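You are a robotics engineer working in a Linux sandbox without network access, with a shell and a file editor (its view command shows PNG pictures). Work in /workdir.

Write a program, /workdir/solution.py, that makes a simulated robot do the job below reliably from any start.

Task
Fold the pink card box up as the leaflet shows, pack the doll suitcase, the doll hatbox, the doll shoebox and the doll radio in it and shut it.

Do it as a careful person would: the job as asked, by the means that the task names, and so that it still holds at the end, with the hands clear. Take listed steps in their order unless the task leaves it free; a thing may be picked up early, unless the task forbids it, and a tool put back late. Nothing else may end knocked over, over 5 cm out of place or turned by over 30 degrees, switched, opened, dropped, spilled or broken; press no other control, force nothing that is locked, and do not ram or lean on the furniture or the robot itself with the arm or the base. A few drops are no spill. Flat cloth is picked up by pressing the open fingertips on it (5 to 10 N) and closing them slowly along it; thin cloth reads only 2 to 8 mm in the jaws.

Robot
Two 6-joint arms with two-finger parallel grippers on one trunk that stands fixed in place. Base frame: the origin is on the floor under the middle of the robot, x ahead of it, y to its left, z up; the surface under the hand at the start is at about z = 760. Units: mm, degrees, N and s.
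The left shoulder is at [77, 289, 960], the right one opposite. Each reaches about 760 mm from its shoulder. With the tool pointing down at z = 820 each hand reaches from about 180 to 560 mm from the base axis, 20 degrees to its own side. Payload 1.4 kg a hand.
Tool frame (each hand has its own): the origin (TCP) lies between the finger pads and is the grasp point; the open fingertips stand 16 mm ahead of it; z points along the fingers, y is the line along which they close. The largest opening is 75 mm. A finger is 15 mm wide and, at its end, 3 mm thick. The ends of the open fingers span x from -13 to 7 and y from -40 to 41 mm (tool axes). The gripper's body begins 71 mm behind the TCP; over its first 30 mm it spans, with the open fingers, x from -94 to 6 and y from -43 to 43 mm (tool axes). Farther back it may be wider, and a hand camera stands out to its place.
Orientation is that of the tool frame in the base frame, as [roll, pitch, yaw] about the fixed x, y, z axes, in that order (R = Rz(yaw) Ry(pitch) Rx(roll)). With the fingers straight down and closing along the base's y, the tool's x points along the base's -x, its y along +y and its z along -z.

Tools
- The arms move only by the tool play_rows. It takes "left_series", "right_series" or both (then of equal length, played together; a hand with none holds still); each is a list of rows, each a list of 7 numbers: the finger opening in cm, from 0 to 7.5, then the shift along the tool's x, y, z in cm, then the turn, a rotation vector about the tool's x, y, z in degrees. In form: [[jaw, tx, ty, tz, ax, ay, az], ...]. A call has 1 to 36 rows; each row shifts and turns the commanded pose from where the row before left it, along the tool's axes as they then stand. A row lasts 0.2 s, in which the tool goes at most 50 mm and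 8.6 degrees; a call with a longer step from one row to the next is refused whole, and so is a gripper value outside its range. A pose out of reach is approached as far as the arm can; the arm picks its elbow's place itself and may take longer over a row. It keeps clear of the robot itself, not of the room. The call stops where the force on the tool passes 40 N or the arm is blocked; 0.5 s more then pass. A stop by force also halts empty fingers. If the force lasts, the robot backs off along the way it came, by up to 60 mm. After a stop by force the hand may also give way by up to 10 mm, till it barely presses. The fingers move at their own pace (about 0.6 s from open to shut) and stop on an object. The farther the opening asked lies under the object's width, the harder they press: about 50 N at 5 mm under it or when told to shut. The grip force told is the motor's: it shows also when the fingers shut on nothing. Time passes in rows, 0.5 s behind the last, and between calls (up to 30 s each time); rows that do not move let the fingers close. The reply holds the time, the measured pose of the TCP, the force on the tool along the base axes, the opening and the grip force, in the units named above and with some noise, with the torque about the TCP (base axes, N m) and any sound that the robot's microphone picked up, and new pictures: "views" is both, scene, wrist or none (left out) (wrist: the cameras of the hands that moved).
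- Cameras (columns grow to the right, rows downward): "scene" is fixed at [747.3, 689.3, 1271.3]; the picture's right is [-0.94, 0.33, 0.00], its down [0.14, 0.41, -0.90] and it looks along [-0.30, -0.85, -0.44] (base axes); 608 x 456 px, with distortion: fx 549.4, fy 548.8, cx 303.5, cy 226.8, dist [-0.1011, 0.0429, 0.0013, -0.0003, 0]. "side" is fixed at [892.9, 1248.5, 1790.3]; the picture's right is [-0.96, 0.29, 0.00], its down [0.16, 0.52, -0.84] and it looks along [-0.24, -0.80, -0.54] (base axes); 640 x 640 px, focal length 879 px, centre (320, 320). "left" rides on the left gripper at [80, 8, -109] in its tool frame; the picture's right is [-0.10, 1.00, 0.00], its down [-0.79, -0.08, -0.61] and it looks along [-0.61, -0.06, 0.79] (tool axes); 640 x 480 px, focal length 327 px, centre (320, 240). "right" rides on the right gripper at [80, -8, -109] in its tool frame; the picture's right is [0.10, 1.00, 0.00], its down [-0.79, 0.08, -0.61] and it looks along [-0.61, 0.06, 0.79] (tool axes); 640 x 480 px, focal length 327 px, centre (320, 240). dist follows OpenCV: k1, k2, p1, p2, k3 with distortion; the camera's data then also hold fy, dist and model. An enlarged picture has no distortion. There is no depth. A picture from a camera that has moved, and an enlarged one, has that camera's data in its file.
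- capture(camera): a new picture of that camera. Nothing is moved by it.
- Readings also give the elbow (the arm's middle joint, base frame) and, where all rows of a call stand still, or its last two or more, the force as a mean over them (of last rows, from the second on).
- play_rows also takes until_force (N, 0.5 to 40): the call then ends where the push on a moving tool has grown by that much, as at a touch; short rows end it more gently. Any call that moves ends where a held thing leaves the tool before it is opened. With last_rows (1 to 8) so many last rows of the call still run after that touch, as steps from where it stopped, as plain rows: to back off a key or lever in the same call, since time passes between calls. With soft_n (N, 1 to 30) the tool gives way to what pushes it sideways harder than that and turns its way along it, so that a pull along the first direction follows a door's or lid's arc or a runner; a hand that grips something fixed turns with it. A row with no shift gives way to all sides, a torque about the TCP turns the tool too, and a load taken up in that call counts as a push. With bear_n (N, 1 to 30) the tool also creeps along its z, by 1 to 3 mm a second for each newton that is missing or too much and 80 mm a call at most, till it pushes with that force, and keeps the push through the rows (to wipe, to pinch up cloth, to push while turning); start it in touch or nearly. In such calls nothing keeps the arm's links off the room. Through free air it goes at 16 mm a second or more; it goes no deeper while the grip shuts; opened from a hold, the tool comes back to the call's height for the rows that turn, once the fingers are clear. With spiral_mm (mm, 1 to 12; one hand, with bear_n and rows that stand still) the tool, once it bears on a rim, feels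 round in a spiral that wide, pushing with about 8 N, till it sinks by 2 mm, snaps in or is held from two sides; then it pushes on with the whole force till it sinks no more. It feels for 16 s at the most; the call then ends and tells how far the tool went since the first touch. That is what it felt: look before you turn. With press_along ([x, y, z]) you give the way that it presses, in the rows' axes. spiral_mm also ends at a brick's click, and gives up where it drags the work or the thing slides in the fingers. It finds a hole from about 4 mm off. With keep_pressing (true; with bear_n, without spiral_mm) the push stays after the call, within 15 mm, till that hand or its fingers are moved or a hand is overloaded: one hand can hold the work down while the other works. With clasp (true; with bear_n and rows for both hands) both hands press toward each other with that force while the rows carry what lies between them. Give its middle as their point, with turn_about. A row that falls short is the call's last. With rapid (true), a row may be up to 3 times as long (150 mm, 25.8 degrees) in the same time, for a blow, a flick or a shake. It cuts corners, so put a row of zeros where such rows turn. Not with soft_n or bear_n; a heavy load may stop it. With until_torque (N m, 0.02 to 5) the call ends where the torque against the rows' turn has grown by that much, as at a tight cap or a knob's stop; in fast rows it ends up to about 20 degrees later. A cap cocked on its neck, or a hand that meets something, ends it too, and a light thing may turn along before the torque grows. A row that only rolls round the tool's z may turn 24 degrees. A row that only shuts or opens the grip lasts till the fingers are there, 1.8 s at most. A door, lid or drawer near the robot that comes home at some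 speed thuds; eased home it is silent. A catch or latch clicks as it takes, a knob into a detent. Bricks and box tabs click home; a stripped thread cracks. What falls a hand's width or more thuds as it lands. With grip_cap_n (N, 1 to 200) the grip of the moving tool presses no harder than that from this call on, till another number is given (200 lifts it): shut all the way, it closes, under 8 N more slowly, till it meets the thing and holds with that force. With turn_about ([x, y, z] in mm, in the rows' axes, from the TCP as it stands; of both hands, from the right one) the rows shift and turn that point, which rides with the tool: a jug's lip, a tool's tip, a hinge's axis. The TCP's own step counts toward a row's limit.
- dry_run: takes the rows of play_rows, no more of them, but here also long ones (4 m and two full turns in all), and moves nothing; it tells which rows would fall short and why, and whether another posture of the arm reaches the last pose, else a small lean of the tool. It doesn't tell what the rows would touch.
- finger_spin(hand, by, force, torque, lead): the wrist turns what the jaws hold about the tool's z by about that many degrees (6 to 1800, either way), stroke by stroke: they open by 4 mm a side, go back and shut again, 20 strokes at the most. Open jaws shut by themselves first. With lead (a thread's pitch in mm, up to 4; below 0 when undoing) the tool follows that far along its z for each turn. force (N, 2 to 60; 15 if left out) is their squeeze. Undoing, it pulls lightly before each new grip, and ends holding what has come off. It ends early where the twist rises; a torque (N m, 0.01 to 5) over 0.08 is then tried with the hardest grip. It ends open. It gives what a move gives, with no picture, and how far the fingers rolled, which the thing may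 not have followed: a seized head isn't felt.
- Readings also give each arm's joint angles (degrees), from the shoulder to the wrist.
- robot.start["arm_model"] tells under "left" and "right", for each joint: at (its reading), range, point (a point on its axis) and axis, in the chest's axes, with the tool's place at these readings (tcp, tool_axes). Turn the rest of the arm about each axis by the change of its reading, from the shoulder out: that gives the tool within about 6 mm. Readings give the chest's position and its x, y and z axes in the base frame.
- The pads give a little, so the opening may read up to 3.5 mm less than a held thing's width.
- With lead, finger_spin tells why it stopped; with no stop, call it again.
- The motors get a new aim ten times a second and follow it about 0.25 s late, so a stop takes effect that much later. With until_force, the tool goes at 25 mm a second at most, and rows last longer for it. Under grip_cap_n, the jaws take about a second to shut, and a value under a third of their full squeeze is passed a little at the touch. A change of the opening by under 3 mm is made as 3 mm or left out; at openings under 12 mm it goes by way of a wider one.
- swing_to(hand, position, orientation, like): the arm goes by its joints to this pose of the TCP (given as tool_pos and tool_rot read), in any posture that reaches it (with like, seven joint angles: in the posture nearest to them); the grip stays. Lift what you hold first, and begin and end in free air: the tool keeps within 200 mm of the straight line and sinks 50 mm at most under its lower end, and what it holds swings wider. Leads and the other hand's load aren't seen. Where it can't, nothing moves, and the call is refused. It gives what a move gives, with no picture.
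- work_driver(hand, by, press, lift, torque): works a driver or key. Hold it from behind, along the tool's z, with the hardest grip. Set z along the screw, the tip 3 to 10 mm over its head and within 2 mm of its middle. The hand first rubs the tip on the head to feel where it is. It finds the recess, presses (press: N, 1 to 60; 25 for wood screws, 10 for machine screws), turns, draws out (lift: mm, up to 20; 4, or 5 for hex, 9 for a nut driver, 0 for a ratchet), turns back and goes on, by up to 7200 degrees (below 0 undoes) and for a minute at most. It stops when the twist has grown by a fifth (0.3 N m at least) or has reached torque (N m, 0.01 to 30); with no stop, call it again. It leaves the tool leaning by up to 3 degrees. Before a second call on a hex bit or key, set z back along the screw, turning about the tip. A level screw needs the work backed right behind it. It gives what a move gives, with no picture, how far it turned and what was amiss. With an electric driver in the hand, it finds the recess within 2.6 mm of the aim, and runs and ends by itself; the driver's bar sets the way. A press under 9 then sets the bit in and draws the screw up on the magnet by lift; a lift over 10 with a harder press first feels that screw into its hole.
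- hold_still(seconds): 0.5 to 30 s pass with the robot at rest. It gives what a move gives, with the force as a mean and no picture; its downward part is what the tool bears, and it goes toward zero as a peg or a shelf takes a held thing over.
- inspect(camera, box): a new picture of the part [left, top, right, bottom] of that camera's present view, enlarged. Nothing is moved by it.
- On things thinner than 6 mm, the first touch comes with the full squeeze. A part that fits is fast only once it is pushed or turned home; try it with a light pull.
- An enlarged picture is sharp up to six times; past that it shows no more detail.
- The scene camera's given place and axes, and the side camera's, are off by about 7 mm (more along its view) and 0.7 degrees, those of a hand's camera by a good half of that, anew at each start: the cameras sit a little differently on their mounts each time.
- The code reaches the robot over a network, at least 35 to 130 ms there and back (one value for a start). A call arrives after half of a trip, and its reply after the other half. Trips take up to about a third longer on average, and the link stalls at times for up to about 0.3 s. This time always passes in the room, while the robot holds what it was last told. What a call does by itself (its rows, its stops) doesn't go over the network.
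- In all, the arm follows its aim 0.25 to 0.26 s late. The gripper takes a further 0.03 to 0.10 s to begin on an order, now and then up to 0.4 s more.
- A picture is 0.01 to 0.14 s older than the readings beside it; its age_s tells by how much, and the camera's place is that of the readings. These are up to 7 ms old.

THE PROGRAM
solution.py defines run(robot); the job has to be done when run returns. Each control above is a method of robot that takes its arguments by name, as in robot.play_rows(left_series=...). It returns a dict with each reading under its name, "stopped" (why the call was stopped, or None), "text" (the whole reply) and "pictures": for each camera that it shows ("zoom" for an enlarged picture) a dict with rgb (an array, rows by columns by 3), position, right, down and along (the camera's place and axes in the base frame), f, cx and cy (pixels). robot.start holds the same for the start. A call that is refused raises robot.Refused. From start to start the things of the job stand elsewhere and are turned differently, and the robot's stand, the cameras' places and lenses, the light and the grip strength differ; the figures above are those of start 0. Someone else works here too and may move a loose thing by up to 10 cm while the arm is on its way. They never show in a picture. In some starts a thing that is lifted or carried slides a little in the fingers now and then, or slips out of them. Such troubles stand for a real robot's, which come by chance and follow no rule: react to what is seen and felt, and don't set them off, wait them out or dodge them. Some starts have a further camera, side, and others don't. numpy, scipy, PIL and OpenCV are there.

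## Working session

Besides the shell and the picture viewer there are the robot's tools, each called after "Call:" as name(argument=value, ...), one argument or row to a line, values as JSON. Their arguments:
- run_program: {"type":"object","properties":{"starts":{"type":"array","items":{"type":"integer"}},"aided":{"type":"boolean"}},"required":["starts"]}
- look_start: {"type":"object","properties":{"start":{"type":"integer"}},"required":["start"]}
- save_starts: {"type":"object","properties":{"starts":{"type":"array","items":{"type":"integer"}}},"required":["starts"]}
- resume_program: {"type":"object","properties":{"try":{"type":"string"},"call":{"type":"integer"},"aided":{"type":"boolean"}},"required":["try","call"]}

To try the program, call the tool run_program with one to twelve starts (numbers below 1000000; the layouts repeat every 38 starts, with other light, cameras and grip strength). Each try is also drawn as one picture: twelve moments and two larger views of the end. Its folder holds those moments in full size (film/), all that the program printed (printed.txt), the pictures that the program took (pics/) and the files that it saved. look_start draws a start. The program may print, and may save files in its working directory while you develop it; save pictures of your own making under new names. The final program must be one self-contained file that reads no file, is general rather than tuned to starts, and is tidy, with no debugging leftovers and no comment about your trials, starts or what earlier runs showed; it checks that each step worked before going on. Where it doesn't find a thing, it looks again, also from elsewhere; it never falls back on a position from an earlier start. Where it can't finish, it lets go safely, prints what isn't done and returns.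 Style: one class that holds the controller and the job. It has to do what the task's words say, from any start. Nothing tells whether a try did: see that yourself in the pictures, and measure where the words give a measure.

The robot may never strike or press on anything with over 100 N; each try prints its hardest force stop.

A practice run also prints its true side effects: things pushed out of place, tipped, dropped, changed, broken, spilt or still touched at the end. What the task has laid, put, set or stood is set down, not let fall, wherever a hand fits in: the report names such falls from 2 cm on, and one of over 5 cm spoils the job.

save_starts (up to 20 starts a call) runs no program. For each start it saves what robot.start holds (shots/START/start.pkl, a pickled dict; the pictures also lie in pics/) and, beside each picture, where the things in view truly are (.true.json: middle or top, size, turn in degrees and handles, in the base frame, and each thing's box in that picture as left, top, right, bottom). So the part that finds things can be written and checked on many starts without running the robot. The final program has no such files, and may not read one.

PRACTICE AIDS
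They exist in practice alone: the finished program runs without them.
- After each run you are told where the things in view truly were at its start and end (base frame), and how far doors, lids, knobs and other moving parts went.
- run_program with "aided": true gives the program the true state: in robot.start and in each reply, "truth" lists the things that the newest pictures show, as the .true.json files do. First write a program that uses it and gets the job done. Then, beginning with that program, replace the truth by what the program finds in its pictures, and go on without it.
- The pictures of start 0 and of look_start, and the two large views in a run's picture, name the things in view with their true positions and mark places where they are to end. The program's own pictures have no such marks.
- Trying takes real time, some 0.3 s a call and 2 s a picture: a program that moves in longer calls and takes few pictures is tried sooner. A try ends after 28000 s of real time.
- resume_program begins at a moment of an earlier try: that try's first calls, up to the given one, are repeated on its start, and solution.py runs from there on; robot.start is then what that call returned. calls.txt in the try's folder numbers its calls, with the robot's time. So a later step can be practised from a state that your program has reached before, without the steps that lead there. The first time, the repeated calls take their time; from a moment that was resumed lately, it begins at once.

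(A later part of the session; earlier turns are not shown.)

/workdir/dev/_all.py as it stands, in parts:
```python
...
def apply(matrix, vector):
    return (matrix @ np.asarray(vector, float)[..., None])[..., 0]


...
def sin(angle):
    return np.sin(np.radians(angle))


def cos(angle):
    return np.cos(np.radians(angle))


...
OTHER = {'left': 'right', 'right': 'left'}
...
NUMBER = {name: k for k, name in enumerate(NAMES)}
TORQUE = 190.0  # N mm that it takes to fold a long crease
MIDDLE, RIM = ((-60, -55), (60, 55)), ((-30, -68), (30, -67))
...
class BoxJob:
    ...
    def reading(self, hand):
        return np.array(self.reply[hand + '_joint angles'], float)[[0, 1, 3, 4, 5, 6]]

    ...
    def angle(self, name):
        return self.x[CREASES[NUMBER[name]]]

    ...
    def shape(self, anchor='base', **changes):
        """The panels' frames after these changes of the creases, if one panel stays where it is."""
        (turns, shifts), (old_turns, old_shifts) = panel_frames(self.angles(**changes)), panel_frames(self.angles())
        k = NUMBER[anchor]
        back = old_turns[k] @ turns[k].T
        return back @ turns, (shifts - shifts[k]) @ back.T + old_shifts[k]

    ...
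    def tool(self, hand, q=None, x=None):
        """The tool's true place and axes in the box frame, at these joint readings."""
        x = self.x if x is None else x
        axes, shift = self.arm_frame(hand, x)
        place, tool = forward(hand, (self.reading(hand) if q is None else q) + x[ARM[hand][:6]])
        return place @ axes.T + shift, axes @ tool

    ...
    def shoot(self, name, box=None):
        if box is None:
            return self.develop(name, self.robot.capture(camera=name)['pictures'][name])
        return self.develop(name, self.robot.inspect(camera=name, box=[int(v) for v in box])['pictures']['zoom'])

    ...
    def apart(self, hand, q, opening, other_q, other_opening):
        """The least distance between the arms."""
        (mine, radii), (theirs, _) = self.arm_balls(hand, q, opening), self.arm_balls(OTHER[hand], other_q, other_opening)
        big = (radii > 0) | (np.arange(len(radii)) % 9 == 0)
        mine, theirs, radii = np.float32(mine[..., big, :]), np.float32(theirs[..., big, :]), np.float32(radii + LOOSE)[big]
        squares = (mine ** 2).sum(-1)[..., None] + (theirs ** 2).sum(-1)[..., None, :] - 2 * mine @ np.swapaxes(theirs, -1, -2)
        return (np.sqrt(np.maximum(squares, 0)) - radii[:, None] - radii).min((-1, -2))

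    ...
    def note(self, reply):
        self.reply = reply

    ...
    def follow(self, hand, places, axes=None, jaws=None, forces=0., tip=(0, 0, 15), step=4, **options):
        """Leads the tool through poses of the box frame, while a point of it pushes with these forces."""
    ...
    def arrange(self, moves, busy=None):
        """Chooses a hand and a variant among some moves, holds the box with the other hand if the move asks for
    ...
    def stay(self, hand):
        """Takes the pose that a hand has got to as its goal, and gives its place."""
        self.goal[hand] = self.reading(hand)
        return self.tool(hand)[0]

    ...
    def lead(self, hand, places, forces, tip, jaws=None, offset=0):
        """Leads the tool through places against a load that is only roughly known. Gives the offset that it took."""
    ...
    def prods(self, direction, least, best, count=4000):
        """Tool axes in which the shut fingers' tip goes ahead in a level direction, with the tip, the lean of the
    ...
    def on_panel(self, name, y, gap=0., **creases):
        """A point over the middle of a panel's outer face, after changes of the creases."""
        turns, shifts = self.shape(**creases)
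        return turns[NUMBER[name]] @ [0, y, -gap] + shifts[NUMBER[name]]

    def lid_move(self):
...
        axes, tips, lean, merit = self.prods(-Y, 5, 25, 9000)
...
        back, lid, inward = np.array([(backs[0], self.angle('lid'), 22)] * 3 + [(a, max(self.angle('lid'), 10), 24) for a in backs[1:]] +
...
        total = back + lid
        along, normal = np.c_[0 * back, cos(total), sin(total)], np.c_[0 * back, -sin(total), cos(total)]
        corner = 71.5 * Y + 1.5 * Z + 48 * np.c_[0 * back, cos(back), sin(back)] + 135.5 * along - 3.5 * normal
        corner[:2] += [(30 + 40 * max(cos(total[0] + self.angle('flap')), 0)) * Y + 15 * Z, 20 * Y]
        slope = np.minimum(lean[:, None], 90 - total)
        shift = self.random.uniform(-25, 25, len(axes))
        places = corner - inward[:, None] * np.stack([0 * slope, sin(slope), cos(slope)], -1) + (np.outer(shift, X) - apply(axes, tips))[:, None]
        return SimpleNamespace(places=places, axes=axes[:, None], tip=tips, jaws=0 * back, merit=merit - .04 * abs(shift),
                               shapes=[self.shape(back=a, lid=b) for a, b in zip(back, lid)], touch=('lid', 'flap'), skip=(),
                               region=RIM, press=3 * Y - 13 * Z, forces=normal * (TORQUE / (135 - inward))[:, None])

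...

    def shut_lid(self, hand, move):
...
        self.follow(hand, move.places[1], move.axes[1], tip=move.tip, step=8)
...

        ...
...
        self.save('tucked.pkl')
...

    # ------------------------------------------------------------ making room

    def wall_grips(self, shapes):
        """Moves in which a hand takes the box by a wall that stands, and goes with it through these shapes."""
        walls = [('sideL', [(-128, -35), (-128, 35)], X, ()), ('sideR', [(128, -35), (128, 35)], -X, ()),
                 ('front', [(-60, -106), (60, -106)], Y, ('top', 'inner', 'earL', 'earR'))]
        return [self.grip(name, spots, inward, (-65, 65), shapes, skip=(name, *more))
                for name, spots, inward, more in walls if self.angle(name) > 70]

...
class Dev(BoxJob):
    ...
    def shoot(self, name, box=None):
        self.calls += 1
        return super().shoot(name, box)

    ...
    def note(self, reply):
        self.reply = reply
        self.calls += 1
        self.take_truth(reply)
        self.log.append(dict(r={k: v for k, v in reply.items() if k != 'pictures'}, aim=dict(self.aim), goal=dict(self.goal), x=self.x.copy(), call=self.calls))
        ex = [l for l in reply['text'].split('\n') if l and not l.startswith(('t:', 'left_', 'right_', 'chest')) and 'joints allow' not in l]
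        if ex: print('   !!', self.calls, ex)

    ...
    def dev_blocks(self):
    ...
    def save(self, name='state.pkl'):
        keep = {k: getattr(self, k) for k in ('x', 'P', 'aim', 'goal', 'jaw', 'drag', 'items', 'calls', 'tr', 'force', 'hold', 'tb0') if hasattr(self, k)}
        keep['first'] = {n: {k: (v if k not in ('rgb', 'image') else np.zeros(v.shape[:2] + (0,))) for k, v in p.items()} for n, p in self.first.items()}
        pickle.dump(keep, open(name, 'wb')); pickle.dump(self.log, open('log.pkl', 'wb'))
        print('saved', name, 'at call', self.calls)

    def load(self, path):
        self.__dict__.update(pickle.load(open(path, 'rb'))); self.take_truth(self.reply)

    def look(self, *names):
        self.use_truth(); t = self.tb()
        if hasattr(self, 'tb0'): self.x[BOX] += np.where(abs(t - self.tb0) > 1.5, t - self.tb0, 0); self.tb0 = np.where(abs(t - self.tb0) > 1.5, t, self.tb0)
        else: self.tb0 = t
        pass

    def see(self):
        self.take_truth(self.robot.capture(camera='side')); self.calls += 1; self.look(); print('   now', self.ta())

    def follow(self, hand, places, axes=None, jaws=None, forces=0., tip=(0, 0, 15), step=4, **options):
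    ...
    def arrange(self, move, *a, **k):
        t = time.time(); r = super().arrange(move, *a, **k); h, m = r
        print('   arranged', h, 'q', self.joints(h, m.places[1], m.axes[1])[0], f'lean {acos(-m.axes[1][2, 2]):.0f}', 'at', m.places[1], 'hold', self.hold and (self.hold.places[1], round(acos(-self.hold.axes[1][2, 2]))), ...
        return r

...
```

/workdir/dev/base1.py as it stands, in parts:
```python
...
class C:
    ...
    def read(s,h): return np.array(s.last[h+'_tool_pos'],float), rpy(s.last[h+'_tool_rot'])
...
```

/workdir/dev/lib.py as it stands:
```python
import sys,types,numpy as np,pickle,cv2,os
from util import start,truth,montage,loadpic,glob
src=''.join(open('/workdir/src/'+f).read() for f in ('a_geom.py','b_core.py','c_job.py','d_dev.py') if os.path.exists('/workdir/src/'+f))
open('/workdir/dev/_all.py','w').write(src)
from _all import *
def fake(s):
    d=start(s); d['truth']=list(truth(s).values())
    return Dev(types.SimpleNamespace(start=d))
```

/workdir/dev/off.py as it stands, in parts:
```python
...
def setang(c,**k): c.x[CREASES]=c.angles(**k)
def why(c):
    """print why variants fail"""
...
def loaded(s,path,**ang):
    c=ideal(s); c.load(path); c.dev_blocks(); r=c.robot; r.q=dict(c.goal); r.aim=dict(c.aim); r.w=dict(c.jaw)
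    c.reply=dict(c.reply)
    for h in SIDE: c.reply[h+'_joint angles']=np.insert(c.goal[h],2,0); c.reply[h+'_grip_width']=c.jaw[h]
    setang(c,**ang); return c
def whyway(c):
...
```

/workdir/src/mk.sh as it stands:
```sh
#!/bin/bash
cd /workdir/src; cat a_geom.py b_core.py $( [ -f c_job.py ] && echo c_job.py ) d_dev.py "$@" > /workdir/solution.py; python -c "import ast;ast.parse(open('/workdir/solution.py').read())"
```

```bash
cd /workdir/src; cp c_job.py ../dev/c_job_old6.py; python - <<'E'
s=open('c_job.py').read()
old=s[s.index("    def lid_move(self):"):s.index("    # ------------------------------------------------------------ making room")]
new='''    def lid_move(self):
        """A move in which the shut fingertips go under the lid's end and lead it over, nearly shut."""
        axes, tips, lean, merit = self.prods(-Y, 5, 25, 9000)
        backs = np.linspace(self.angle('back'), 88, 5)
        back, lid, inward = np.array([(backs[0], self.angle('lid'), 22)] * 3 + [(a, max(self.angle('lid'), 10), 24) for a in backs[1:]] +
                                     [(90, 27, 32), (90, 40, 45), (90, 52, 58), (90, 62, 70)], float).T
        total = back + lid
        along, normal = np.c_[0 * back, cos(total), sin(total)], np.c_[0 * back, -sin(total), cos(total)]
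        corner = 71.5 * Y + 1.5 * Z + 48 * np.c_[0 * back, cos(back), sin(back)] + 135.5 * along - 3.5 * normal
        corner[:2] += [(30 + 40 * max(cos(total[0] + self.angle('flap')), 0)) * Y + 15 * Z, 20 * Y]
        slope = np.minimum(lean[:, None], 90 - total)
        shift = self.random.uniform(-25, 25, len(axes))
        places = corner - inward[:, None] * np.stack([0 * slope, sin(slope), cos(slope)], -1) + (np.outer(shift, X) - apply(axes, tips))[:, None]
        return SimpleNamespace(places=places, axes=axes[:, None], tip=tips, jaws=0 * back, merit=merit - .04 * abs(shift),
                               shapes=[self.shape(back=a, lid=b) for a, b in zip(back, lid)], touch=('lid', 'flap'), skip=(),
                               region=RIM, press=3 * Y - 13 * Z, forces=normal * (TORQUE / (135 - inward))[:, None])

    def tuck_move(self):
        """A move in which the upright fingers' face carries the flap's edge over the front wall."""
        axes, tips, lean, merit = (part[:2500] for part in self.prods(Y, 3, 10, 20000))
        rest = self.angle('flap')
        lid, flap = np.array([(62, rest)] * 3 + [(62, (2 * rest + 100) / 3), (63, (rest + 200) / 3), (65, 101)]).T
        shapes = [self.shape(back=89, lid=a, flap=b) for a, b in zip(lid, flap)]
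        edges = np.array([self.on_panel('flap', 293.5, back=89, lid=a, flap=b) for a, b in zip(lid, flap)])
        edges[:2] += [-26 * Y + 15 * Z, -12 * Y]
        shift = self.random.uniform(-30, 30, len(axes))
        places = edges + (np.outer(shift, X) + 12 * (np.outer(np.tan(np.radians(lean)), Y) - Z) - apply(axes, tips))[:, None]
        turns = np.array([turns[NUMBER['flap']] for turns, _ in shapes])
        forces = .8 * TORQUE / 40 * ((flap - rest) / (104 - rest))[:, None] * turns[:, :, 2] - 1.5 * turns[:, :, 1]
        return SimpleNamespace(places=places, axes=axes[:, None], tip=tips, jaws=0 * lid, shapes=shapes, forces=forces, lids=lid,
                               merit=merit - .04 * abs(shift) - .5 * np.maximum(lean - 16, 0), touch=('top', 'inner'), skip=('flap',))

    def shut_lid(self, hand, move):
        """One hand brings the lid over and presses on it. The other, which held the box until then, bends the
        flap in, so that it goes down behind the front wall. There it springs against the wall and holds the lid."""
        self.follow(hand, move.places[1], move.axes[1], tip=move.tip, step=8)
        self.follow(hand, move.places[2:], forces=move.forces[2:], tip=move.tip, step=6); self.see()
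        axes, hold, self.hold = move.axes[-1], self.hold, None
        self.follow(hold.hand, [hold.places[1], hold.places[1] + 8 * Z - 4 * Y, hold.places[1] + 25 * Z - 50 * Y], tip=hold.tip, step=7)
        other, tuck = self.arrange([self.tuck_move()], busy=hand); self.see(); self.shoot(other); self.save('over.pkl')

        def on_lid(lid):
            return move.places[-1] + self.on_panel('lid', 185, back=90, lid=lid) - self.on_panel('lid', 185, back=90, lid=62)

        def pressing(lid, force):
            """The force on the lid that holds it against its crease and against a force on the flap's edge."""
            normal = self.shape(back=90, lid=lid)[0][NUMBER['lid']][:, 2]
            push = normal * (TORQUE + 130 * force[2] + 15 * force[1]) / 65
            return push - max(force[1] + push[1], 0) * Y

        self.follow(other, tuck.places[1], tip=tuck.tip, step=6)
        offset = 0
        for place, force, lid in list(zip(tuck.places, tuck.forces, tuck.lids))[2:]:
            self.follow(other, place + offset, forces=force, tip=tuck.tip)
            self.follow(hand, on_lid(lid), forces=pressing(lid, force), tip=move.tip)
            offset = self.lead(other, [place], [force], tuck.tip, offset=offset); self.see(); self.shoot(other)
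        force = force + 1.5 * Z
        self.follow(other, place + offset - 2 * Z, forces=force, tip=tuck.tip)
        lower = self.lead(hand, [on_lid(72), on_lid(80)], [pressing(72, force), pressing(80, force)], move.tip); self.see(); self.shoot(other)
        self.save('tucked.pkl')
        self.follow(other, [self.stay(other) + 8 * Z - 6 * Y, place + 30 * Z - 30 * Y], tip=tuck.tip, step=6); self.see(); self.shoot(other)
        self.lead(hand, [on_lid(93)], [pressing(93, 2 * Z)], move.tip, offset=lower / 2); self.see(); self.shoot(other)
        self.follow(hand, [self.stay(hand), on_lid(90) + 50 * Z], tip=move.tip, step=6); self.see(); self.shoot(other)

'''
s=s.replace(old,new)
open('c_job.py','w').write(s)
E
cat > e17.py <<'E'


def run(robot):
    c = Dev(robot); c.load('/workdir/runs/054_start25/ajar.pkl'); c.dev_blocks(); c.look()
    c.shut_lid(*c.arrange([c.lid_move()]))
    c.note(c.robot.hold_still(seconds=8)); c.see(); c.save()
E
cat > ../dev/t45.py <<'E'
from off import *
import _all
c=loaded(25,'/workdir/runs/054_start25/ajar.pkl'); whyway(c)
_all.Dev.see=lambda s:setang(s,back=91,lid=62); _all.Dev.shoot=lambda s,*a:0; _all.Dev.save=lambda s,*a:0
why(c);hand, move = c.arrange([c.lid_move()])
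print(np.c_[move.places+apply(move.axes,move.tip),move.forces])
f=c.follow
def fo(h,p,axes=None,jaws=None,forces=0.,tip=(0,0,15),**k):
    r=f(h,p,axes,jaws,forces,tip,**k); a,R=c.tool(h); print(h,a+R@tip,np.broadcast_to(forces,np.reshape(p,(-1,3)).shape)[-1],'apart',c.apart(h,c.reading(h),0,c.reading(OTHER[h]),0).round()); return r
c.follow=fo
c.shut_lid(hand,move)
E
cd ../dev; python t45.py
```

```text
  opt left 0 reach 0 / 820 best []
     room per key [-281. -269. -249. -211. -178. -140. -104.  -68.  -51.  -43.  -43.]
  opt right 24 reach 239 / 820 best [3.1]
  opt left 59 reach 736 / 1585 best [1.6]
   arranged right q [-14.5  42.1  84.9  52.7  64.3  56.3] lean 24 at [  4.2 253.5  87.1] hold (array([  7.1, -78.6,  62.6]), 52) 0s
[[ -1.1 253.   90.1   0.   -0.9   1.4]
 [ -1.1 243.   75.1   0.   -0.9   1.4]
 [ -1.1 223.   75.1   0.   -0.9   1.4]
 [ -1.1 176.4 123.9   0.   -1.4   0.9]
 [ -1.1 138.3 146.3   0.   -1.6   0.6]
 [ -1.1  99.5 158.2   0.   -1.7   0.2]
 [ -1.1  61.1 160.4   0.   -1.7  -0.2]
 [ -1.1  27.6 143.3   0.   -1.6  -0.8]
 [ -1.1  16.  121.1   0.   -1.6  -1.4]
 [ -1.1  12.6 100.    0.   -1.5  -1.9]
 [ -1.1  15.3  83.3   0.   -1.4  -2.6]]
right [ -1.1 243.   75.1] [0. 0. 0.] apart 281.0
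right [-1.1 15.3 83.3] [ 0.  -1.4 -2.6] apart 60.0
left [   1.8 -117.4   76. ] [0. 0. 0.] apart 107.0
  opt left 24 reach 896 / 2127 best [3.4]
   arranged left q [ 37.9  13.6 126.5  12.3  79.3  74. ] lean 28 at [  0.8 -96.7  94.8] hold None 0s
left [  6.3 -88.8  81. ] [0. 0. 0.] apart 48.0
left [  6.3 -76.8  81. ] [0.  1.2 0.8] apart 39.0
right [-1.1 15.3 83.3] [ 0.  -2.3 -4.3] apart 39.0
left [  6.3 -76.8  81. ] [0.  1.2 0.8] apart 39.0
      miss [ 0. -0.  0.]
left [  6.3 -71.4  74.2] [0.  1.9 0.3] apart 39.0
right [-1.1 15.3 83.3] [ 0.  -1.9 -3.5] apart 39.0
left [  6.3 -71.4  74.2] [0.  1.9 0.3] apart 39.0
      miss [ 0. -0.  0.]
left [  6.3 -65.3  66.2] [0.  2.7 0.1] apart 36.0
right [-1.1 14.8 82.3] [ 0.  -2.7 -3.4] apart 36.0
left [  6.3 -65.3  66.2] [0.  2.7 0.1] apart 36.0
      miss [ 0. -0.  0.]
left [  6.3 -57.6  57.6] [0.  3.8 0.5] apart 29.0
right [-1.1 13.7 80.3] [ 0.  -3.8 -4.4] apart 28.0
left [  6.3 -57.6  57.6] [0.  3.8 0.5] apart 28.0
      miss [-0. -0.  0.]
left [  6.3 -57.6  55.6] [0.  3.8 2. ] apart 28.0
right [-1.1 10.6 72.9] [ 0.  -3.8 -7.5] apart 28.0
      miss [ 0. -0.  0.]
right [-1.1  8.2 64.1] [ 0.  -3.8 -7.8] apart 25.0
      miss [ 0. -0.  0.]
left [  6.3 -87.6  87.6] [0. 0. 0.] apart 31.0
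right [-1.1  7.  49.3] [ 0.   0.  -6.9] apart 26.0
      miss [ 0. -0.  0.]
right [ -1.1   6.9 102.8] [0. 0. 0.] apart 47.0
```

```bash
cd /workdir/src; ./mk.sh e17.py
```

```text
(no output)
```

Call:
resume_program(
  try="054_start25",
  call=253,
  aided=true,
)

```text
start 25: the program ran to its end; ended at 819 s after 60 calls; force stops 0; side effects: none; picture: runs/055_start25/film.png
truly, at the start (base frame, mm): pink card box middle [397.0, -119.0, 761.0], turned -125.0 degrees; doll suitcase middle [655.0, 205.0, 773.0], turned 163.0 degrees; pink card box inside top [399.0, -120.0, 763.0], turned -125.0 degrees; doll hatbox middle [569.0, 235.0, 773.0], turned 159.0 degrees; doll shoebox middle [624.0, 125.0, 773.0], turned 152.0 degrees; doll radio middle [539.0, 158.0, 772.0], turned 165.0 degrees; pink card box inner wall middle [275.0, -32.0, 761.0], turned to 0.0 degrees (shut 90.0, open 0.0); pink card box wall top middle [297.0, -48.0, 761.0], turned to -0.0 degrees (shut 90.0, open 0.0); pink card box front wall middle [319.0, -64.0, 761.0], turned to -0.0 degrees (shut 90.0, open 0.0); pink card box right front ear middle [248.0, -161.0, 761.0], turned to -0.0 degrees (shut 90.0, open 0.0); pink card box right side middle [328.0, -217.0, 761.0], turned to 0.0 degrees (shut 90.0, open 0.0); pink card box left front ear middle [387.0, 36.0, 761.0], turned to -0.0 degrees (shut 90.0, open 0.0); pink card box left side middle [467.0, -20.0, 761.0], turned to 0.0 degrees (shut 90.0, open 0.0); pink card box back wall middle [476.0, -174.0, 761.0], turned to -0.0 degrees (shut 90.0, open 0.0); pink card box right back ear middle [406.0, -272.0, 761.0], turned to 0.0 degrees (shut 90.0, open 0.0); small white tray middle [597.0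, 180.0, 765.0], turned 159.0 degrees
truly, at the end (base frame, mm): pink card box middle [372.0, -89.0, 761.0], turned -153.0 degrees; doll suitcase middle [655.0, 205.0, 773.0], turned 163.0 degrees; pink card box inside top [373.0, -91.0, 763.0], turned -153.0 degrees; doll hatbox middle [569.0, 235.0, 773.0], turned 159.0 degrees; doll shoebox middle [624.0, 125.0, 773.0], turned 152.0 degrees; doll radio middle [539.0, 158.0, 772.0], turned 165.0 degrees; pink card box wall top middle [341.0, -28.0, 810.0], turned to 88.9 degrees (shut 90.0, open 0.0); pink card box lid middle [375.0, -95.0, 806.0], turned to 95.3 degrees (shut 90.0, open 0.0); pink card box front wall middle [339.0, -25.0, 786.0], turned to 89.4 degrees (shut 90.0, open 0.0); pink card box inner wall middle [343.0, -32.0, 786.0], turned to 90.3 degrees (shut 90.0, open 0.0); pink card box lid flap middle [345.0, -36.0, 783.0], turned to 84.4 degrees (shut 90.0, open 0.0); pink card box back wall middle [405.0, -154.0, 786.0], turned to 87.6 degrees (shut 90.0, open 0.0); pink card box right lid wing middle [294.0, -135.0, 788.0], turned to 93.9 degrees (shut 90.0, open 0.0); pink card box right side middle [286.0, -133.0, 786.0], turned to 90.1 degrees (shut 90.0, open 0.0); pink card box left lid wing middle [456.0, -52.0, 788.0], turned to 92.5 degrees (shut 90.0, open 0.0); pink card box left side middle [458.0, -45.0, 786.0], turned to 91.6 degrees (shut 90.0, open 0.0)
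truly, parts that move: pink card box inner wall turns from 90 (shut) to 0 (open) degrees: 0 at the start, 0 to 90.3 on the way, 90.3 at the end; pink card box wall top turns from 90 (shut) to 0 (open) degrees: -0 at the start, -0 to 89 on the way, 88.9 at the end; pink card box front wall turns from 90 (shut) to 0 (open) degrees: -0 at the start, -0 to 90.5 on the way, 89.4 at the end; pink card box right front ear turns from 90 (shut) to 0 (open) degrees: -0 at the start, -0 to -0 on the way, -0 at the end; pink card box right side turns from 90 (shut) to 0 (open) degrees: 0 at the start, 0 to 90.1 on the way, 90.1 at the end; pink card box left front ear turns from 90 (shut) to 0 (open) degrees: -0 at the start, -0 to -0 on the way, -0 at the end; pink card box left side turns from 90 (shut) to 0 (open) degrees: 0 at the start, 0 to 91.6 on the way, 91.6 at the end; pink card box back wall turns from 90 (shut) to 0 (open) degrees: -0 at the start, -1 to 90.6 on the way, 87.6 at the end

281 r shut_lid tip [ 4.1  7.  83. ] err [ 5.2 -7.7  0.7] F [1.3 1.6 4.7] w 0.0   t=784/401
282 l lead tip [  6.3 -62.4  68.8] err [-0.3  3.3  0.1] F [ 0.  -1.7 -1.8] w 0.0   t=785/403
      miss [ 0.1 -2.8 -2.6]
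283 l lead tip [  4.2 -62.3  68. ] err [-2.5  5.8  1.4] F [0.1 0.5 0.5] w 0.0   t=786/406
      miss [ 2.2 -3.  -1.7]
284 l lead tip [  6.4 -61.9  66.9] err [-2.   8.5  1.6] F [-1.5 -0.3 -0.2] w 0.0 back=89 lid=66  t=787/409
      miss [-0.  -3.3 -0.6]
   now 
287 l shut_lid tip [  5.9 -52.6  62.9] err [-2.4 12.8  6.8] F [ 0.  -4.2  0.3] w 0.0 lid=68 flap=104  t=789/414
288 r shut_lid tip [ 5.   7.2 80.1] err [ 6.1 -6.5 -0.2] F [-0.4  0.5  4.3] w 0.0   t=790/417
289 l lead tip [  5.4 -54.2  60.3] err [-2.9 11.2  4.2] F [ 0.4 -1.9 -1.1] w 0.0   t=791/419
      miss [ 0.9 -3.4 -2.7]
290 l lead tip [  4.9 -55.   59.1] err [-4.2 13.2  5.2] F [ 0.4  0.3 -1.8] w 0.0 lid=69 flap=103  t=792/422
      miss [ 1.5 -2.6 -1.5]
291 l lead tip [  6.7 -55.6  58.4] err [-3.6 14.7  5.8] F [-1.3 -0.  -2.1] w 0.0 flap=102  t=792/425
      miss [-0.4 -2.  -0.9]
   now 
294 l shut_lid tip [  5.2 -56.7  58. ] err [-4.7 15.2  8. ] F [-1.3 -1.8 -0.3] w 0.0   t=794/429
295 r lead tip [ 7.9  5.6 66.6] err [ 9.  -5.  -6.3] F [-1.3  2.3  4.7] w 0.0 back=87 lid=82 flap=93 box [ 365.  -84. -153.] t=795/433
      miss [-9.   5.   6.3]
296 r lead tip [ 8.4  6.7 64.7] err [ 16.7  -7.9 -13.3] F [-0.  -0.4  3.4] w 0.0 lid=85 flap=92 rearR=90  t=796/437
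      miss [-9.5  3.9  8.3]
297 r lead tip [ 8.7  9.4 65.3] err [ 24.6  -8.4 -19.3] F [ 0.6  0.1 -0.5] w 0.0  box [ 365.  -88. -154.] t=798/442
      miss [-9.8  1.3  7.7]
298 r lead tip [ 7.5  7.3 61.3] err [ 31.3  -9.1 -20.6] F [3.1 0.9 3.3] w 0.0 lid=87 flap=91 box [ 367.  -88. -154.] t=799/446
      miss [-8.6  0.9  2.8]
299 r lead tip [ 6.7  7.7 61. ] err [ 37.3  -9.3 -23.2] F [4.  0.9 1.4] w 0.0   t=800/449
      miss [-7.7  0.5  3.2]
300 r lead tip [-3.2  7.7 60.9] err [ 33.6  -9.7 -25.8] F [-0.5  0.6  0.3] w 0.0 lid=88 rearL=90 box [ 371.  -86. -153.] t=801/453
      miss [2.1 0.5 3.2]
   now 
saved tucked.pkl at call 302
303 l shut_lid tip [  6.4 -84.9  85.7] err [ 0.5  1.3 -2.7] F [-1.6  1.7 -0.8] w 0.0   t=804/457
   now 
306 r lead tip [-0.9  7.1 51.3] err [ 17.2  -4.6 -10.6] F [-0.2 -1.2  6.7] w 0.0 lid=95 flap=84 box [ 372.  -89. -153.] t=807/466
      miss [-0.2 -0.2 -1.9]
   now 
309 r shut_lid tip [  1.4   5.  102. ] err [ 1.7 -1.7 -0.6] F [-0.8 -0.4  0. ] w 0.0   t=810/472
   now 
   now 
saved state.pkl at call 313
```

```bash
cd /workdir; head -22 runs/055_start25/printed.txt | cut -c1-200; cd dev; python - <<'E'
import cv2,glob,numpy as np
fs=sorted(glob.glob('/workdir/runs/055_start25/pics/3*_left.png'))
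ims=[cv2.imread(f)[60:380,120:520] for f in fs]
for im,f in zip(ims,fs): cv2.putText(im,f[-12:-9],(5,20),0,.7,(0,0,0),2)
f=sorted(glob.glob('/workdir/runs/055_start25/pics/3*_side.png'))[-1]
ims.append(cv2.resize(cv2.imread(f)[240:400,280:480],None,fx=2,fy=2,interpolation=cv2.INTER_CUBIC))
while len(ims)%4: ims.append(0*ims[0])
cv2.imwrite('/workdir/m1.png',np.vstack([np.hstack(ims[i:i+4]) for i in range(0,len(ims),4)]))
E
```

```text
   arranged right q [-14.5  42.1  84.9  52.7  64.3  56.3] lean 24 at [  4.2 253.5  87.1] hold (array([  7.1, -78.6,  62.6]), 52) 29s
259 r shut_lid tip [  1.6 243.9  74.2] err [ 2.7  0.9 -0.9] F [-0.6  0.9 -0.3] w 0.0 front=90 top=89 inner=90 back=32? flap=63 sideR=90 sideL=92 earR=90? earL=90? rearR=93 rearL=94? wingR=95 wingL=93 
261 r shut_lid tip [ 4.1  8.7 84. ] err [ 5.2 -6.6  0.7] F [-0.7 -1.2  3.1] w 0.0 back=91 lid=64  t=758/330
   now 
263 l shut_lid tip [   1.6 -116.6   75.4] err [-0.2  0.8 -0.6] F [-0.3  2.5 -1.9] w 0.0 front=89  t=762/339
   arranged left q [ 38.2  13.8 126.2  12.4  79.4  74.3] lean 28 at [  0.8 -96.7  94.8] hold None 28s
   now 
saved over.pkl at call 268
269 l shut_lid tip [  6.4 -86.8  78.3] err [ 0.1  2.  -2.7] F [ 0.7 -1.5  0.2] w 0.0   t=776/374
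270 l shut_lid tip [  6.5 -77.1  79.1] err [ 0.2 -0.4 -1.9] F [ 0.3 -3.5 -0.5] w 0.0 flap=69  t=777/377
271 r shut_lid tip [ 4.2  8.  83.2] err [ 5.3 -7.3 -0.2] F [-2.4  0.5  1.9] w 0.0 lid=64  t=778/380
272 l lead tip [  5.9 -77.6  79.2] err [-0.4 -0.9 -1.9] F [-0.9 -1.1 -1.7] w 0.0   t=779/382
      miss [0.4 0.9 1.9]
   now 
275 l shut_lid tip [  6.6 -70.1  72.3] err [-0.1  0.6 -3.4] F [ 0.7 -4.4 -0.5] w 0.0 flap=82  t=780/388
276 r shut_lid tip [ 4.1  9.  83. ] err [ 5.2 -6.3 -0.4] F [0.3 0.1 2.9] w 0.0 back=90  t=781/390
277 l lead tip [  6.5 -69.9  73. ] err [-0.2  0.8 -2.7] F [-0.1 -0.8 -0.4] w 0.0   t=782/393
      miss [-0.2 -1.5  1.2]
   now 
280 l shut_lid tip [  6.2 -62.3  68.3] err [-0.4  3.5 -0.4] F [ 0.1 -4.3  0. ] w 0.0 lid=66 flap=93  t=784/398
281 r shut_lid tip [ 4.1  7.  83. ] err [ 5.2 -7.7  0.7] F [1.3 1.6 4.7] w 0.0   t=784/401
282 l lead tip [  6.3 -62.4  68.8] err [-0.3  3.3  0.1] F [ 0.  -1.7 -1.8] w 0.0   t=785/403
```

View /workdir/m1.png

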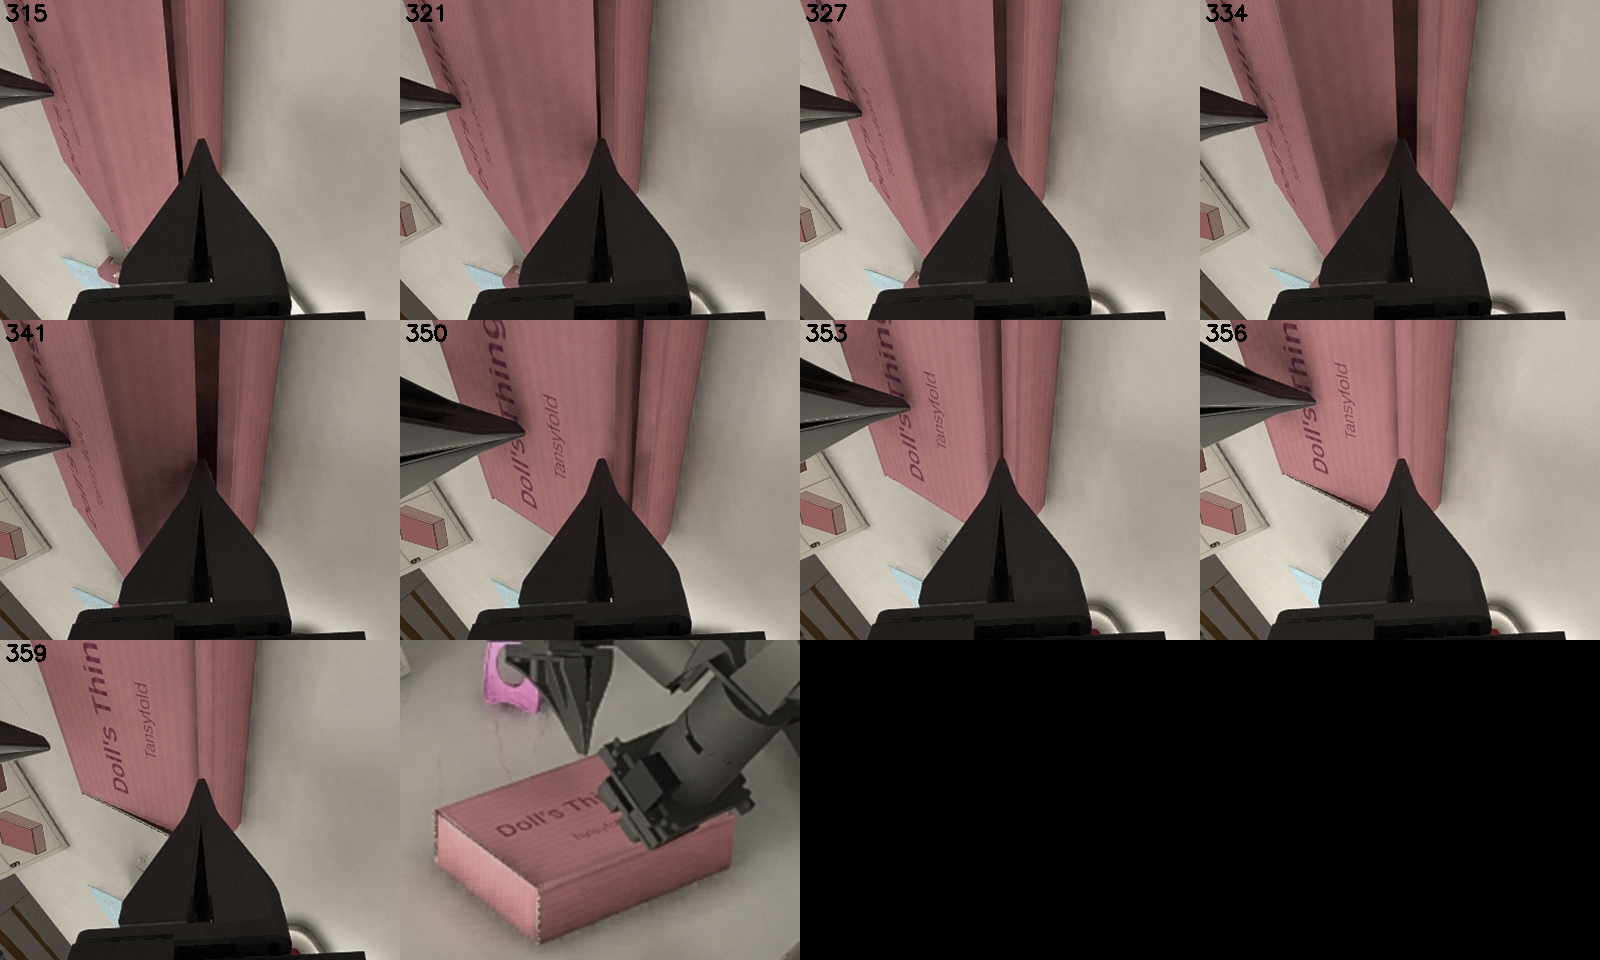

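```bash
cd /workdir; for i in 5 6 7 8 9 10 13; do echo "== e$i"; cat src/e$i.py | grep -v '^$'; done; awk '{print $1,$2,$3,$4}' runs/045_start25/calls.txt | awk 'NR%12==0' | tr '\n' ';'
```

```text
== e5
def run(robot):
    c = Dev(robot); c.load('/workdir/runs/024_start25/front.pkl'); c.dev_blocks(); c.look()
    out = about(Z, 2) @ -X; force = 9
    hand, move = c.arrange(c.side_stroke('front', (-91.2, -162), out, [0, 2, 5, 10, 16, 24, 32, 42]), ('base',), (0, -40), .35 * force * out - 26 * Z)
    print(move.axes[0], move.tip)
    c.follow(hand, move.places[1] - 1.5 * Z, move.axes[1], tip=move.tip)
    c.follow(hand, c.stay(hand), forces=-force * out - 3 * Z, tip=move.tip)
    arc = move.places[2:] - move.places[2] + c.stay(hand)
    c.tipzoom(hand, move.tip, 40)
    for i, p in enumerate(arc[1:]):
        c.follow(hand, p, forces=-force * out + min(2, i) * Z, tip=move.tip, step=6)
        if i in (1, 3): c.tipzoom(hand, move.tip, 40)
        if c.tool(hand)[0][0] > p[0] + 12: break
    c.save()
== e6
def run(robot):
    import re
    c = Dev(robot); c.x[BOX] = 0; c.blocks = {'beam': (np.eye(3), np.array([30, 0, 825.]), np.array([135, 420, 25.]))}
    h = 'right'; out = []
    def row(a, b): return [7.5, *map(float, a[1].T @ (b[0] - a[0]) / 10), *map(float, turn_of(a[1].T @ b[1]))]
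    for y, z, yaw, jaw in [(-100, 780, 0, 75), (-100, 780, 90, 75), (-100, 780, -60, 75), (-100, 820, 0, 75), (-100, 820, 90, 75), (-100, 780, 140, 75), (-180, 780, 30, 75), (-180, 790, 100, 75), (-180, 790, -30, 75), (-300, 780, 0, 75), (-300, 780, 90, 75), (-300, 780, -90, 75), (-30, 780, 60, 75), (-30, 780, 150, 75), (-100, 880, 90, 75)]:
        R = about(Z, yaw) @ DOWN
        P = [c.aim[h], (np.array([330., y, 900]), R), (np.array([330., y, z]), R), (np.array([110., y, z]), R)]
        t = time.time(); r = robot.dry_run(right_series=[row(a, b) for a, b in zip(P[:-1], P[1:])])
        m = re.search(r'row 3: ([^;]*); short by ([\d.]+)', r['text'])
        if not m or 'row 2' in r['text'] or 'row 1' in r['text']: print(y, z, yaw, r['text'][:200]); continue
        p = P[-1][0] + float(m[2]) * X; q, room = inverse(h, p, R)
        print(y, z, yaw, m[1], 'x', p[0], 'gap', c.gaps(h, q, jaw)['beam'].round(1), 'q', q, f'{time.time() - t:.1f}s')
    print(r)
== e7
def run(robot):
    c = Dev(robot); c.load('/workdir/runs/034_start25/sides.pkl'); c.dev_blocks(); c.look()
    for tag in 'RL':
        names = ['rear' + tag, 'ear' + tag]
        for propped in (False, True):
            name = c.fold_ear(names, propped); c.see(); names.remove(name)
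            if c.angle(name) < 70: return
    c.save('ears.pkl')
    c.break_front(); c.unpin(); c.see(); c.save('ajar.pkl')
    c.split = ('roll_front',)
    c.roll_front(); c.see(); c.save()
== e8
def run(robot):
    c = Dev(robot); c.load('/workdir/runs/034_start25/sides.pkl'); c.dev_blocks(); c.look()
    h = 'right'; c.status = lambda *a, **k: None
    p0, R = c.tool(h, c.goal[h]); print(p0, R, c.hold.hand)
    def go(x, z=None, jaw=30):
        c.follow(h, np.array([x, p0[1], zz if z is None else z]), jaws=jaw, step=5)
        c.play(h, [c.goal[h]] * 2)
        return c.tr['right side']['now']
    zz = 52
    go(95, p0[2], 50); go(95, None, 50)
    for d in (26, 29, 32, 36, 42, -26, -30, -36, -44, 29):
        a = go(95 + d, None, 50); b = go(95, None, 50)
        print(d, 'pushed', a, 'rest', b, c.ta('earR', 'rearR'), flush=True)
== e9
def run(robot):
    c = Dev(robot); c.load('/workdir/runs/040_start25/ajar.pkl'); c.dev_blocks(); c.look()
    c.split = ('roll_front',)
    c.roll_front(); c.unpin(); c.see(); c.save()
== e10
def run(robot):
    c = Dev(robot); c.load('/workdir/runs/044_start25/state.pkl'); c.dev_blocks(); c.look()
    h = 'left'; p, R = c.tool(h, c.goal[h]); tip = foremost(R, -Z)
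    at = np.array([-26, -67, 52.]) - R @ tip
    c.follow(h, at + 10 * Z, jaws=4); c.follow(h, at)
    for f in (5, 10, 15, 20, 26):
        c.follow(h, at, forces=-f * Z, tip=tip); c.shoot(h)
    c.follow(h, [at, at + 30 * Z]); c.see(); c.save()
== e13
def run(robot):
    c = Dev(robot); c.load('/workdir/runs/048_start25/turned.pkl'); c.dev_blocks(); c.look()
    c.x[BOX] = c.tb() + [-.6, 2.5, 0]
    for name in ('wingL', 'wingR', 'flap'):
        c.fold_lid_panel(name); c.save(name + '.pkl')
    c.unpin(); c.see(); c.save()
12 31.1 s capture;24 67.9 s play_rows;36 102.9 s play_rows;48 140.7 s play_rows;60 174.2 s play_rows;72 215.4 s play_rows;84 258.4 s play_rows;96 298.5 s play_rows;108 338.5 s play_rows;120 380.4 s play_rows;132 412.2 s play_rows;144 431.1 s play_rows;156 449.0 s play_rows;168 459.6 s play_rows;
```

```bash
cd /workdir; for r in 034 040 041 042 043 044 045; do echo "== $r"; grep -v '^$' runs/${r}_start25/solution.py | sed -n '/^def run/,$p' | head -14; done; cat runs/034_start25/printed.txt | cut -c1-170 | head -60
```

```text
== 034
def run(robot):
    c = Dev(robot); c.load('/workdir/runs/024_start25/sides.pkl'); c.dev_blocks(); c.look()
    for name in ('sideL', 'sideR'):
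        c.fold_over(name, 48.1, (-40, 40), MIDDLE, 8, 32); c.see()
    c.save('sides.pkl')
    for name in ('earR', 'rearR', 'earL', 'rearL'):
        c.fold_ear(name, 176); c.see()
    c.save('ears.pkl')
    c.break_front(); c.unpin(); c.see(); c.save('ajar.pkl')
    c.split = ('roll_front',)
    c.roll_front(); c.see(); c.save()
== 040
def run(robot):
    c = Dev(robot); c.load('/workdir/runs/034_start25/sides.pkl'); c.dev_blocks(); c.look()
    for tag in 'RL':
        names = ['rear' + tag, 'ear' + tag]
        for propped in (False, True):
            name = c.fold_ear(names, propped); c.see(); names.remove(name)
            if c.angle(name) < 70: return
    c.save('ears.pkl')
    c.break_front(); c.unpin(); c.see(); c.save('ajar.pkl')
    c.split = ('roll_front',)
    c.roll_front(); c.see(); c.save()
== 041
def run(robot):
    c = Dev(robot); c.load('/workdir/runs/040_start25/ajar.pkl'); c.dev_blocks(); c.look()
    c.split = ('roll_front',)
    c.roll_front(); c.unpin(); c.see(); c.save()
== 042
def run(robot):
    c = Dev(robot); c.load('/workdir/runs/040_start25/ajar.pkl'); c.dev_blocks(); c.look()
    c.split = ('roll_front',)
    c.roll_front(); c.unpin(); c.see(); c.save()
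== 043
def run(robot):
    c = Dev(robot); c.load('/workdir/runs/040_start25/ajar.pkl'); c.dev_blocks(); c.look()
    c.split = ('roll_front',)
    c.roll_front(); c.unpin(); c.see(); c.save()
== 044
def run(robot):
    c = Dev(robot); c.load('/workdir/runs/040_start25/ajar.pkl'); c.dev_blocks(); c.look()
    c.split = ('roll_front',)
    c.roll_front(); c.unpin(); c.see(); c.save()
== 045
def run(robot):
    c = Dev(robot); c.load('/workdir/runs/044_start25/state.pkl'); c.dev_blocks(); c.look()
    h = 'left'; p, R = c.tool(h, c.goal[h]); tip = foremost(R, -Z)
    at = np.array([-26, -67, 52.]) - R @ tip
    c.follow(h, at + 10 * Z, jaws=4); c.follow(h, at)
    for f in (5, 10, 15, 20, 26):
        c.follow(h, at, forces=-f * Z, tip=tip); c.shoot(h)
    c.follow(h, [at, at + 30 * Z]); c.see(); c.save()
   arranged left q [37.2 55.8 68.  37.2 80.3  5.3] lean 20 at [-102.1   -7.9   20.1] hold (array([39.8, -3.1,  3. ]), 21) 9s
 72 l fold_over tip [-123.9   -7.7    0.1] err [0.7 1.5 1.1] F [-0.1  0.   1.4] w 50.6 sideR=69 sideL=72 earR=-1 rearR=-1 box [ 398. -118. -125.] t=215/47
 73 l fold_over tip [-68.3 -20.8  -2. ] err [  1.2 -11.6  -6.2] F [-7.6 -0.1 33.1] w 30.8 sideL=162 earL=-79 rearL=-79  t=222/60
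 74 pressed tip [-55.9 -20.8  -0.2] err [  1.2 -11.6  -6.1] F [-7.7  0.9 33.7] w 30.8   t=225/66
 75 l fold_over tip [-121.2  -10.2   63.8] err [ 0.7 -1.  -3.4] F [ 0.7  3.5 -0.1] w 30.2 sideL=93 earL=-43 rearL=-43  t=231/78
   now 
   arranged right q [  7.5  29.8 119.6  32.9  77.6  41.4] lean 11 at [102.   -4.7  19.3] hold (array([-44.5,  27. ,   3. ]), 36) 24s
 83 r fold_over tip [126.8  -1.6   1.2] err [2.2 0.1 2.2] F [-0.4 -0.1  5.1] w 50.6   t=251/106
 84 r fold_over tip [64.2  4.3  9.2] err [-5.3  6.   5. ] F [11.5  0.2 35.7] w 31.0 sideR=162 earR=-79 rearR=-79  t=258/120
 85 pressed tip [51.8  4.2 11.2] err [-5.3  6.   5.3] F [11.2 -0.2 36.9] w 31.0   t=261/125
 86 r fold_over tip [124.2  -2.2  66.7] err [ 2.3 -0.4 -0.6] F [-0.2 -0.1 -1.4] w 30.4 sideR=94 earR=-44 rearR=-44  t=267/135
   now 
saved sides.pkl at call 87
   arranged right q [ 23.9   0.8 147.5  24.8  92.1  70. ] lean 10 at [136.5 -89.1  46.8] hold (array([-44.5,  27. ,   3. ]), 36) 10s
 91 r fold_ear tip [100.1 -27.8  30.4] err [ 0.9 -1.3 -0.4] F [-2.   0.7 -0.3] w 0.0 inner=1 earR=4 box [ 400. -120. -124.] t=283/162
 92 r fold_ear tip [ 58.6 -51.6  76.7] err [ 2.9  2.5 -1.5] F [ 0.4 -0.2 -0.7] w 0.0 earR=-1  t=286/167
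   now 
   arranged right q [ -1.5  33.3 102.8  47.8  90.5  45.4] lean 3 at [136.2  86.5  47.2] hold (array([-44.5,  27. ,   3. ]), 36) 7s
 96 r fold_ear tip [103.5  36.   29.4] err [ 3.1  8.3 -0.8] F [-0.9  1.2 -0.5] w 0.0 front=1 lid=2? rearR=5 box [ 399. -105. -129.] t=300/192
 97 r fold_ear tip [67.2 48.9 75.8] err [ 4.4  1.7 -1.6] F [ 0.5 -0.4 -2. ] w 0.0 lid=0  t=302/197
   now 
   arranged left q [ 30.9  29.1 112.9   8.2  77.5 -13.8] lean 31 at [-139.   -92.9   44.9] hold (array([52.3, 27.6,  3. ]), 6) 25s
106 l fold_ear tip [-99.9 -32.5  30.6] err [-0.  -5.8 -0.2] F [ 0.2 -2.   0. ] w 0.0 front=-0 sideL=97 earL=0 box [ 403. -109. -131.] t=332/241
107 l fold_ear tip [-64.9 -47.9  75.3] err [-2.7 -0.8 -3. ] F [-0.4 -1.5 -1.5] w 0.0 sideL=93  t=335/246
   now 
   arranged left q [27.8 65.8 52.9 25.9 67.7 44.9] lean 40 at [-135.4   82.    43.3] hold (array([52.3, 27.6,  3. ]), 6) 11s
111 l fold_ear tip [-95.4  29.   31.7] err [-1.7  1.4 -1.5] F [-0.7  1.4 -0.5] w 0.0 rearL=5 box [ 367. -112. -118.] t=351/276
112 l fold_ear tip [-58.4  54.8  74.8] err [-3.1 -1.4 -3.6] F [-0.   1.3 -0.7] w 0.0   t=354/282
   now 
saved ears.pkl at call 113
   arranged left q [42.9 59.9 55.4 51.2 94.2 14.3] lean 15 at [-94.3  27.8  35.9] hold (array([  5.4, -88.8,   3. ]), 42) 28s
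120 l take tip [-94.7  31.9  24.7] err [0.6 0.3 3.2] F [-0.5 -4.   0.3] w 36.0  box [ 371. -110. -119.] t=380/313
   !! 122 ['stops so far: 1, the hardest at 45 N', 'stopped in row 9 (right hand): the force on the tool passed its limit at 45 N (the readings are from after the stop); 
122 l break_front tip [-102.6   27.5   51.6] err [-0.  0.  0.] F [-0.4 -1.  -0.7] w 2.2 front=2 top=3 inner=2 back=-1 sideR=91 box [ 371. -107. -118.] t=384/319
saved fail.pkl at call 122
Traceback (most recent call last):
  File "solution.py", line 1128, in run
    c.break_front(); c.unpin(); c.see(); c.save('ajar.pkl')
    ~~~~~~~~~~~~~^^
  File "solution.py", line 934, in break_front
    self.follow(hand, move.places[2:], move.axes[2:], forces=2.5 * lift, step=6)
    ~~~~~~~~~~~^^^^^^^^^^^^^^^^^^^^^^^^^^^^^^^^^^^^^^^^^^^^^^^^^^^^^^^^^^^^^^^^^
  File "solution.py", line 1111, in follow
    if not r: self.save('fail.pkl'); raise Trouble('stopped')
                                     ^^^^^^^^^^^^^^^^^^^^^^^^
<run_path>.Trouble: stopped
```

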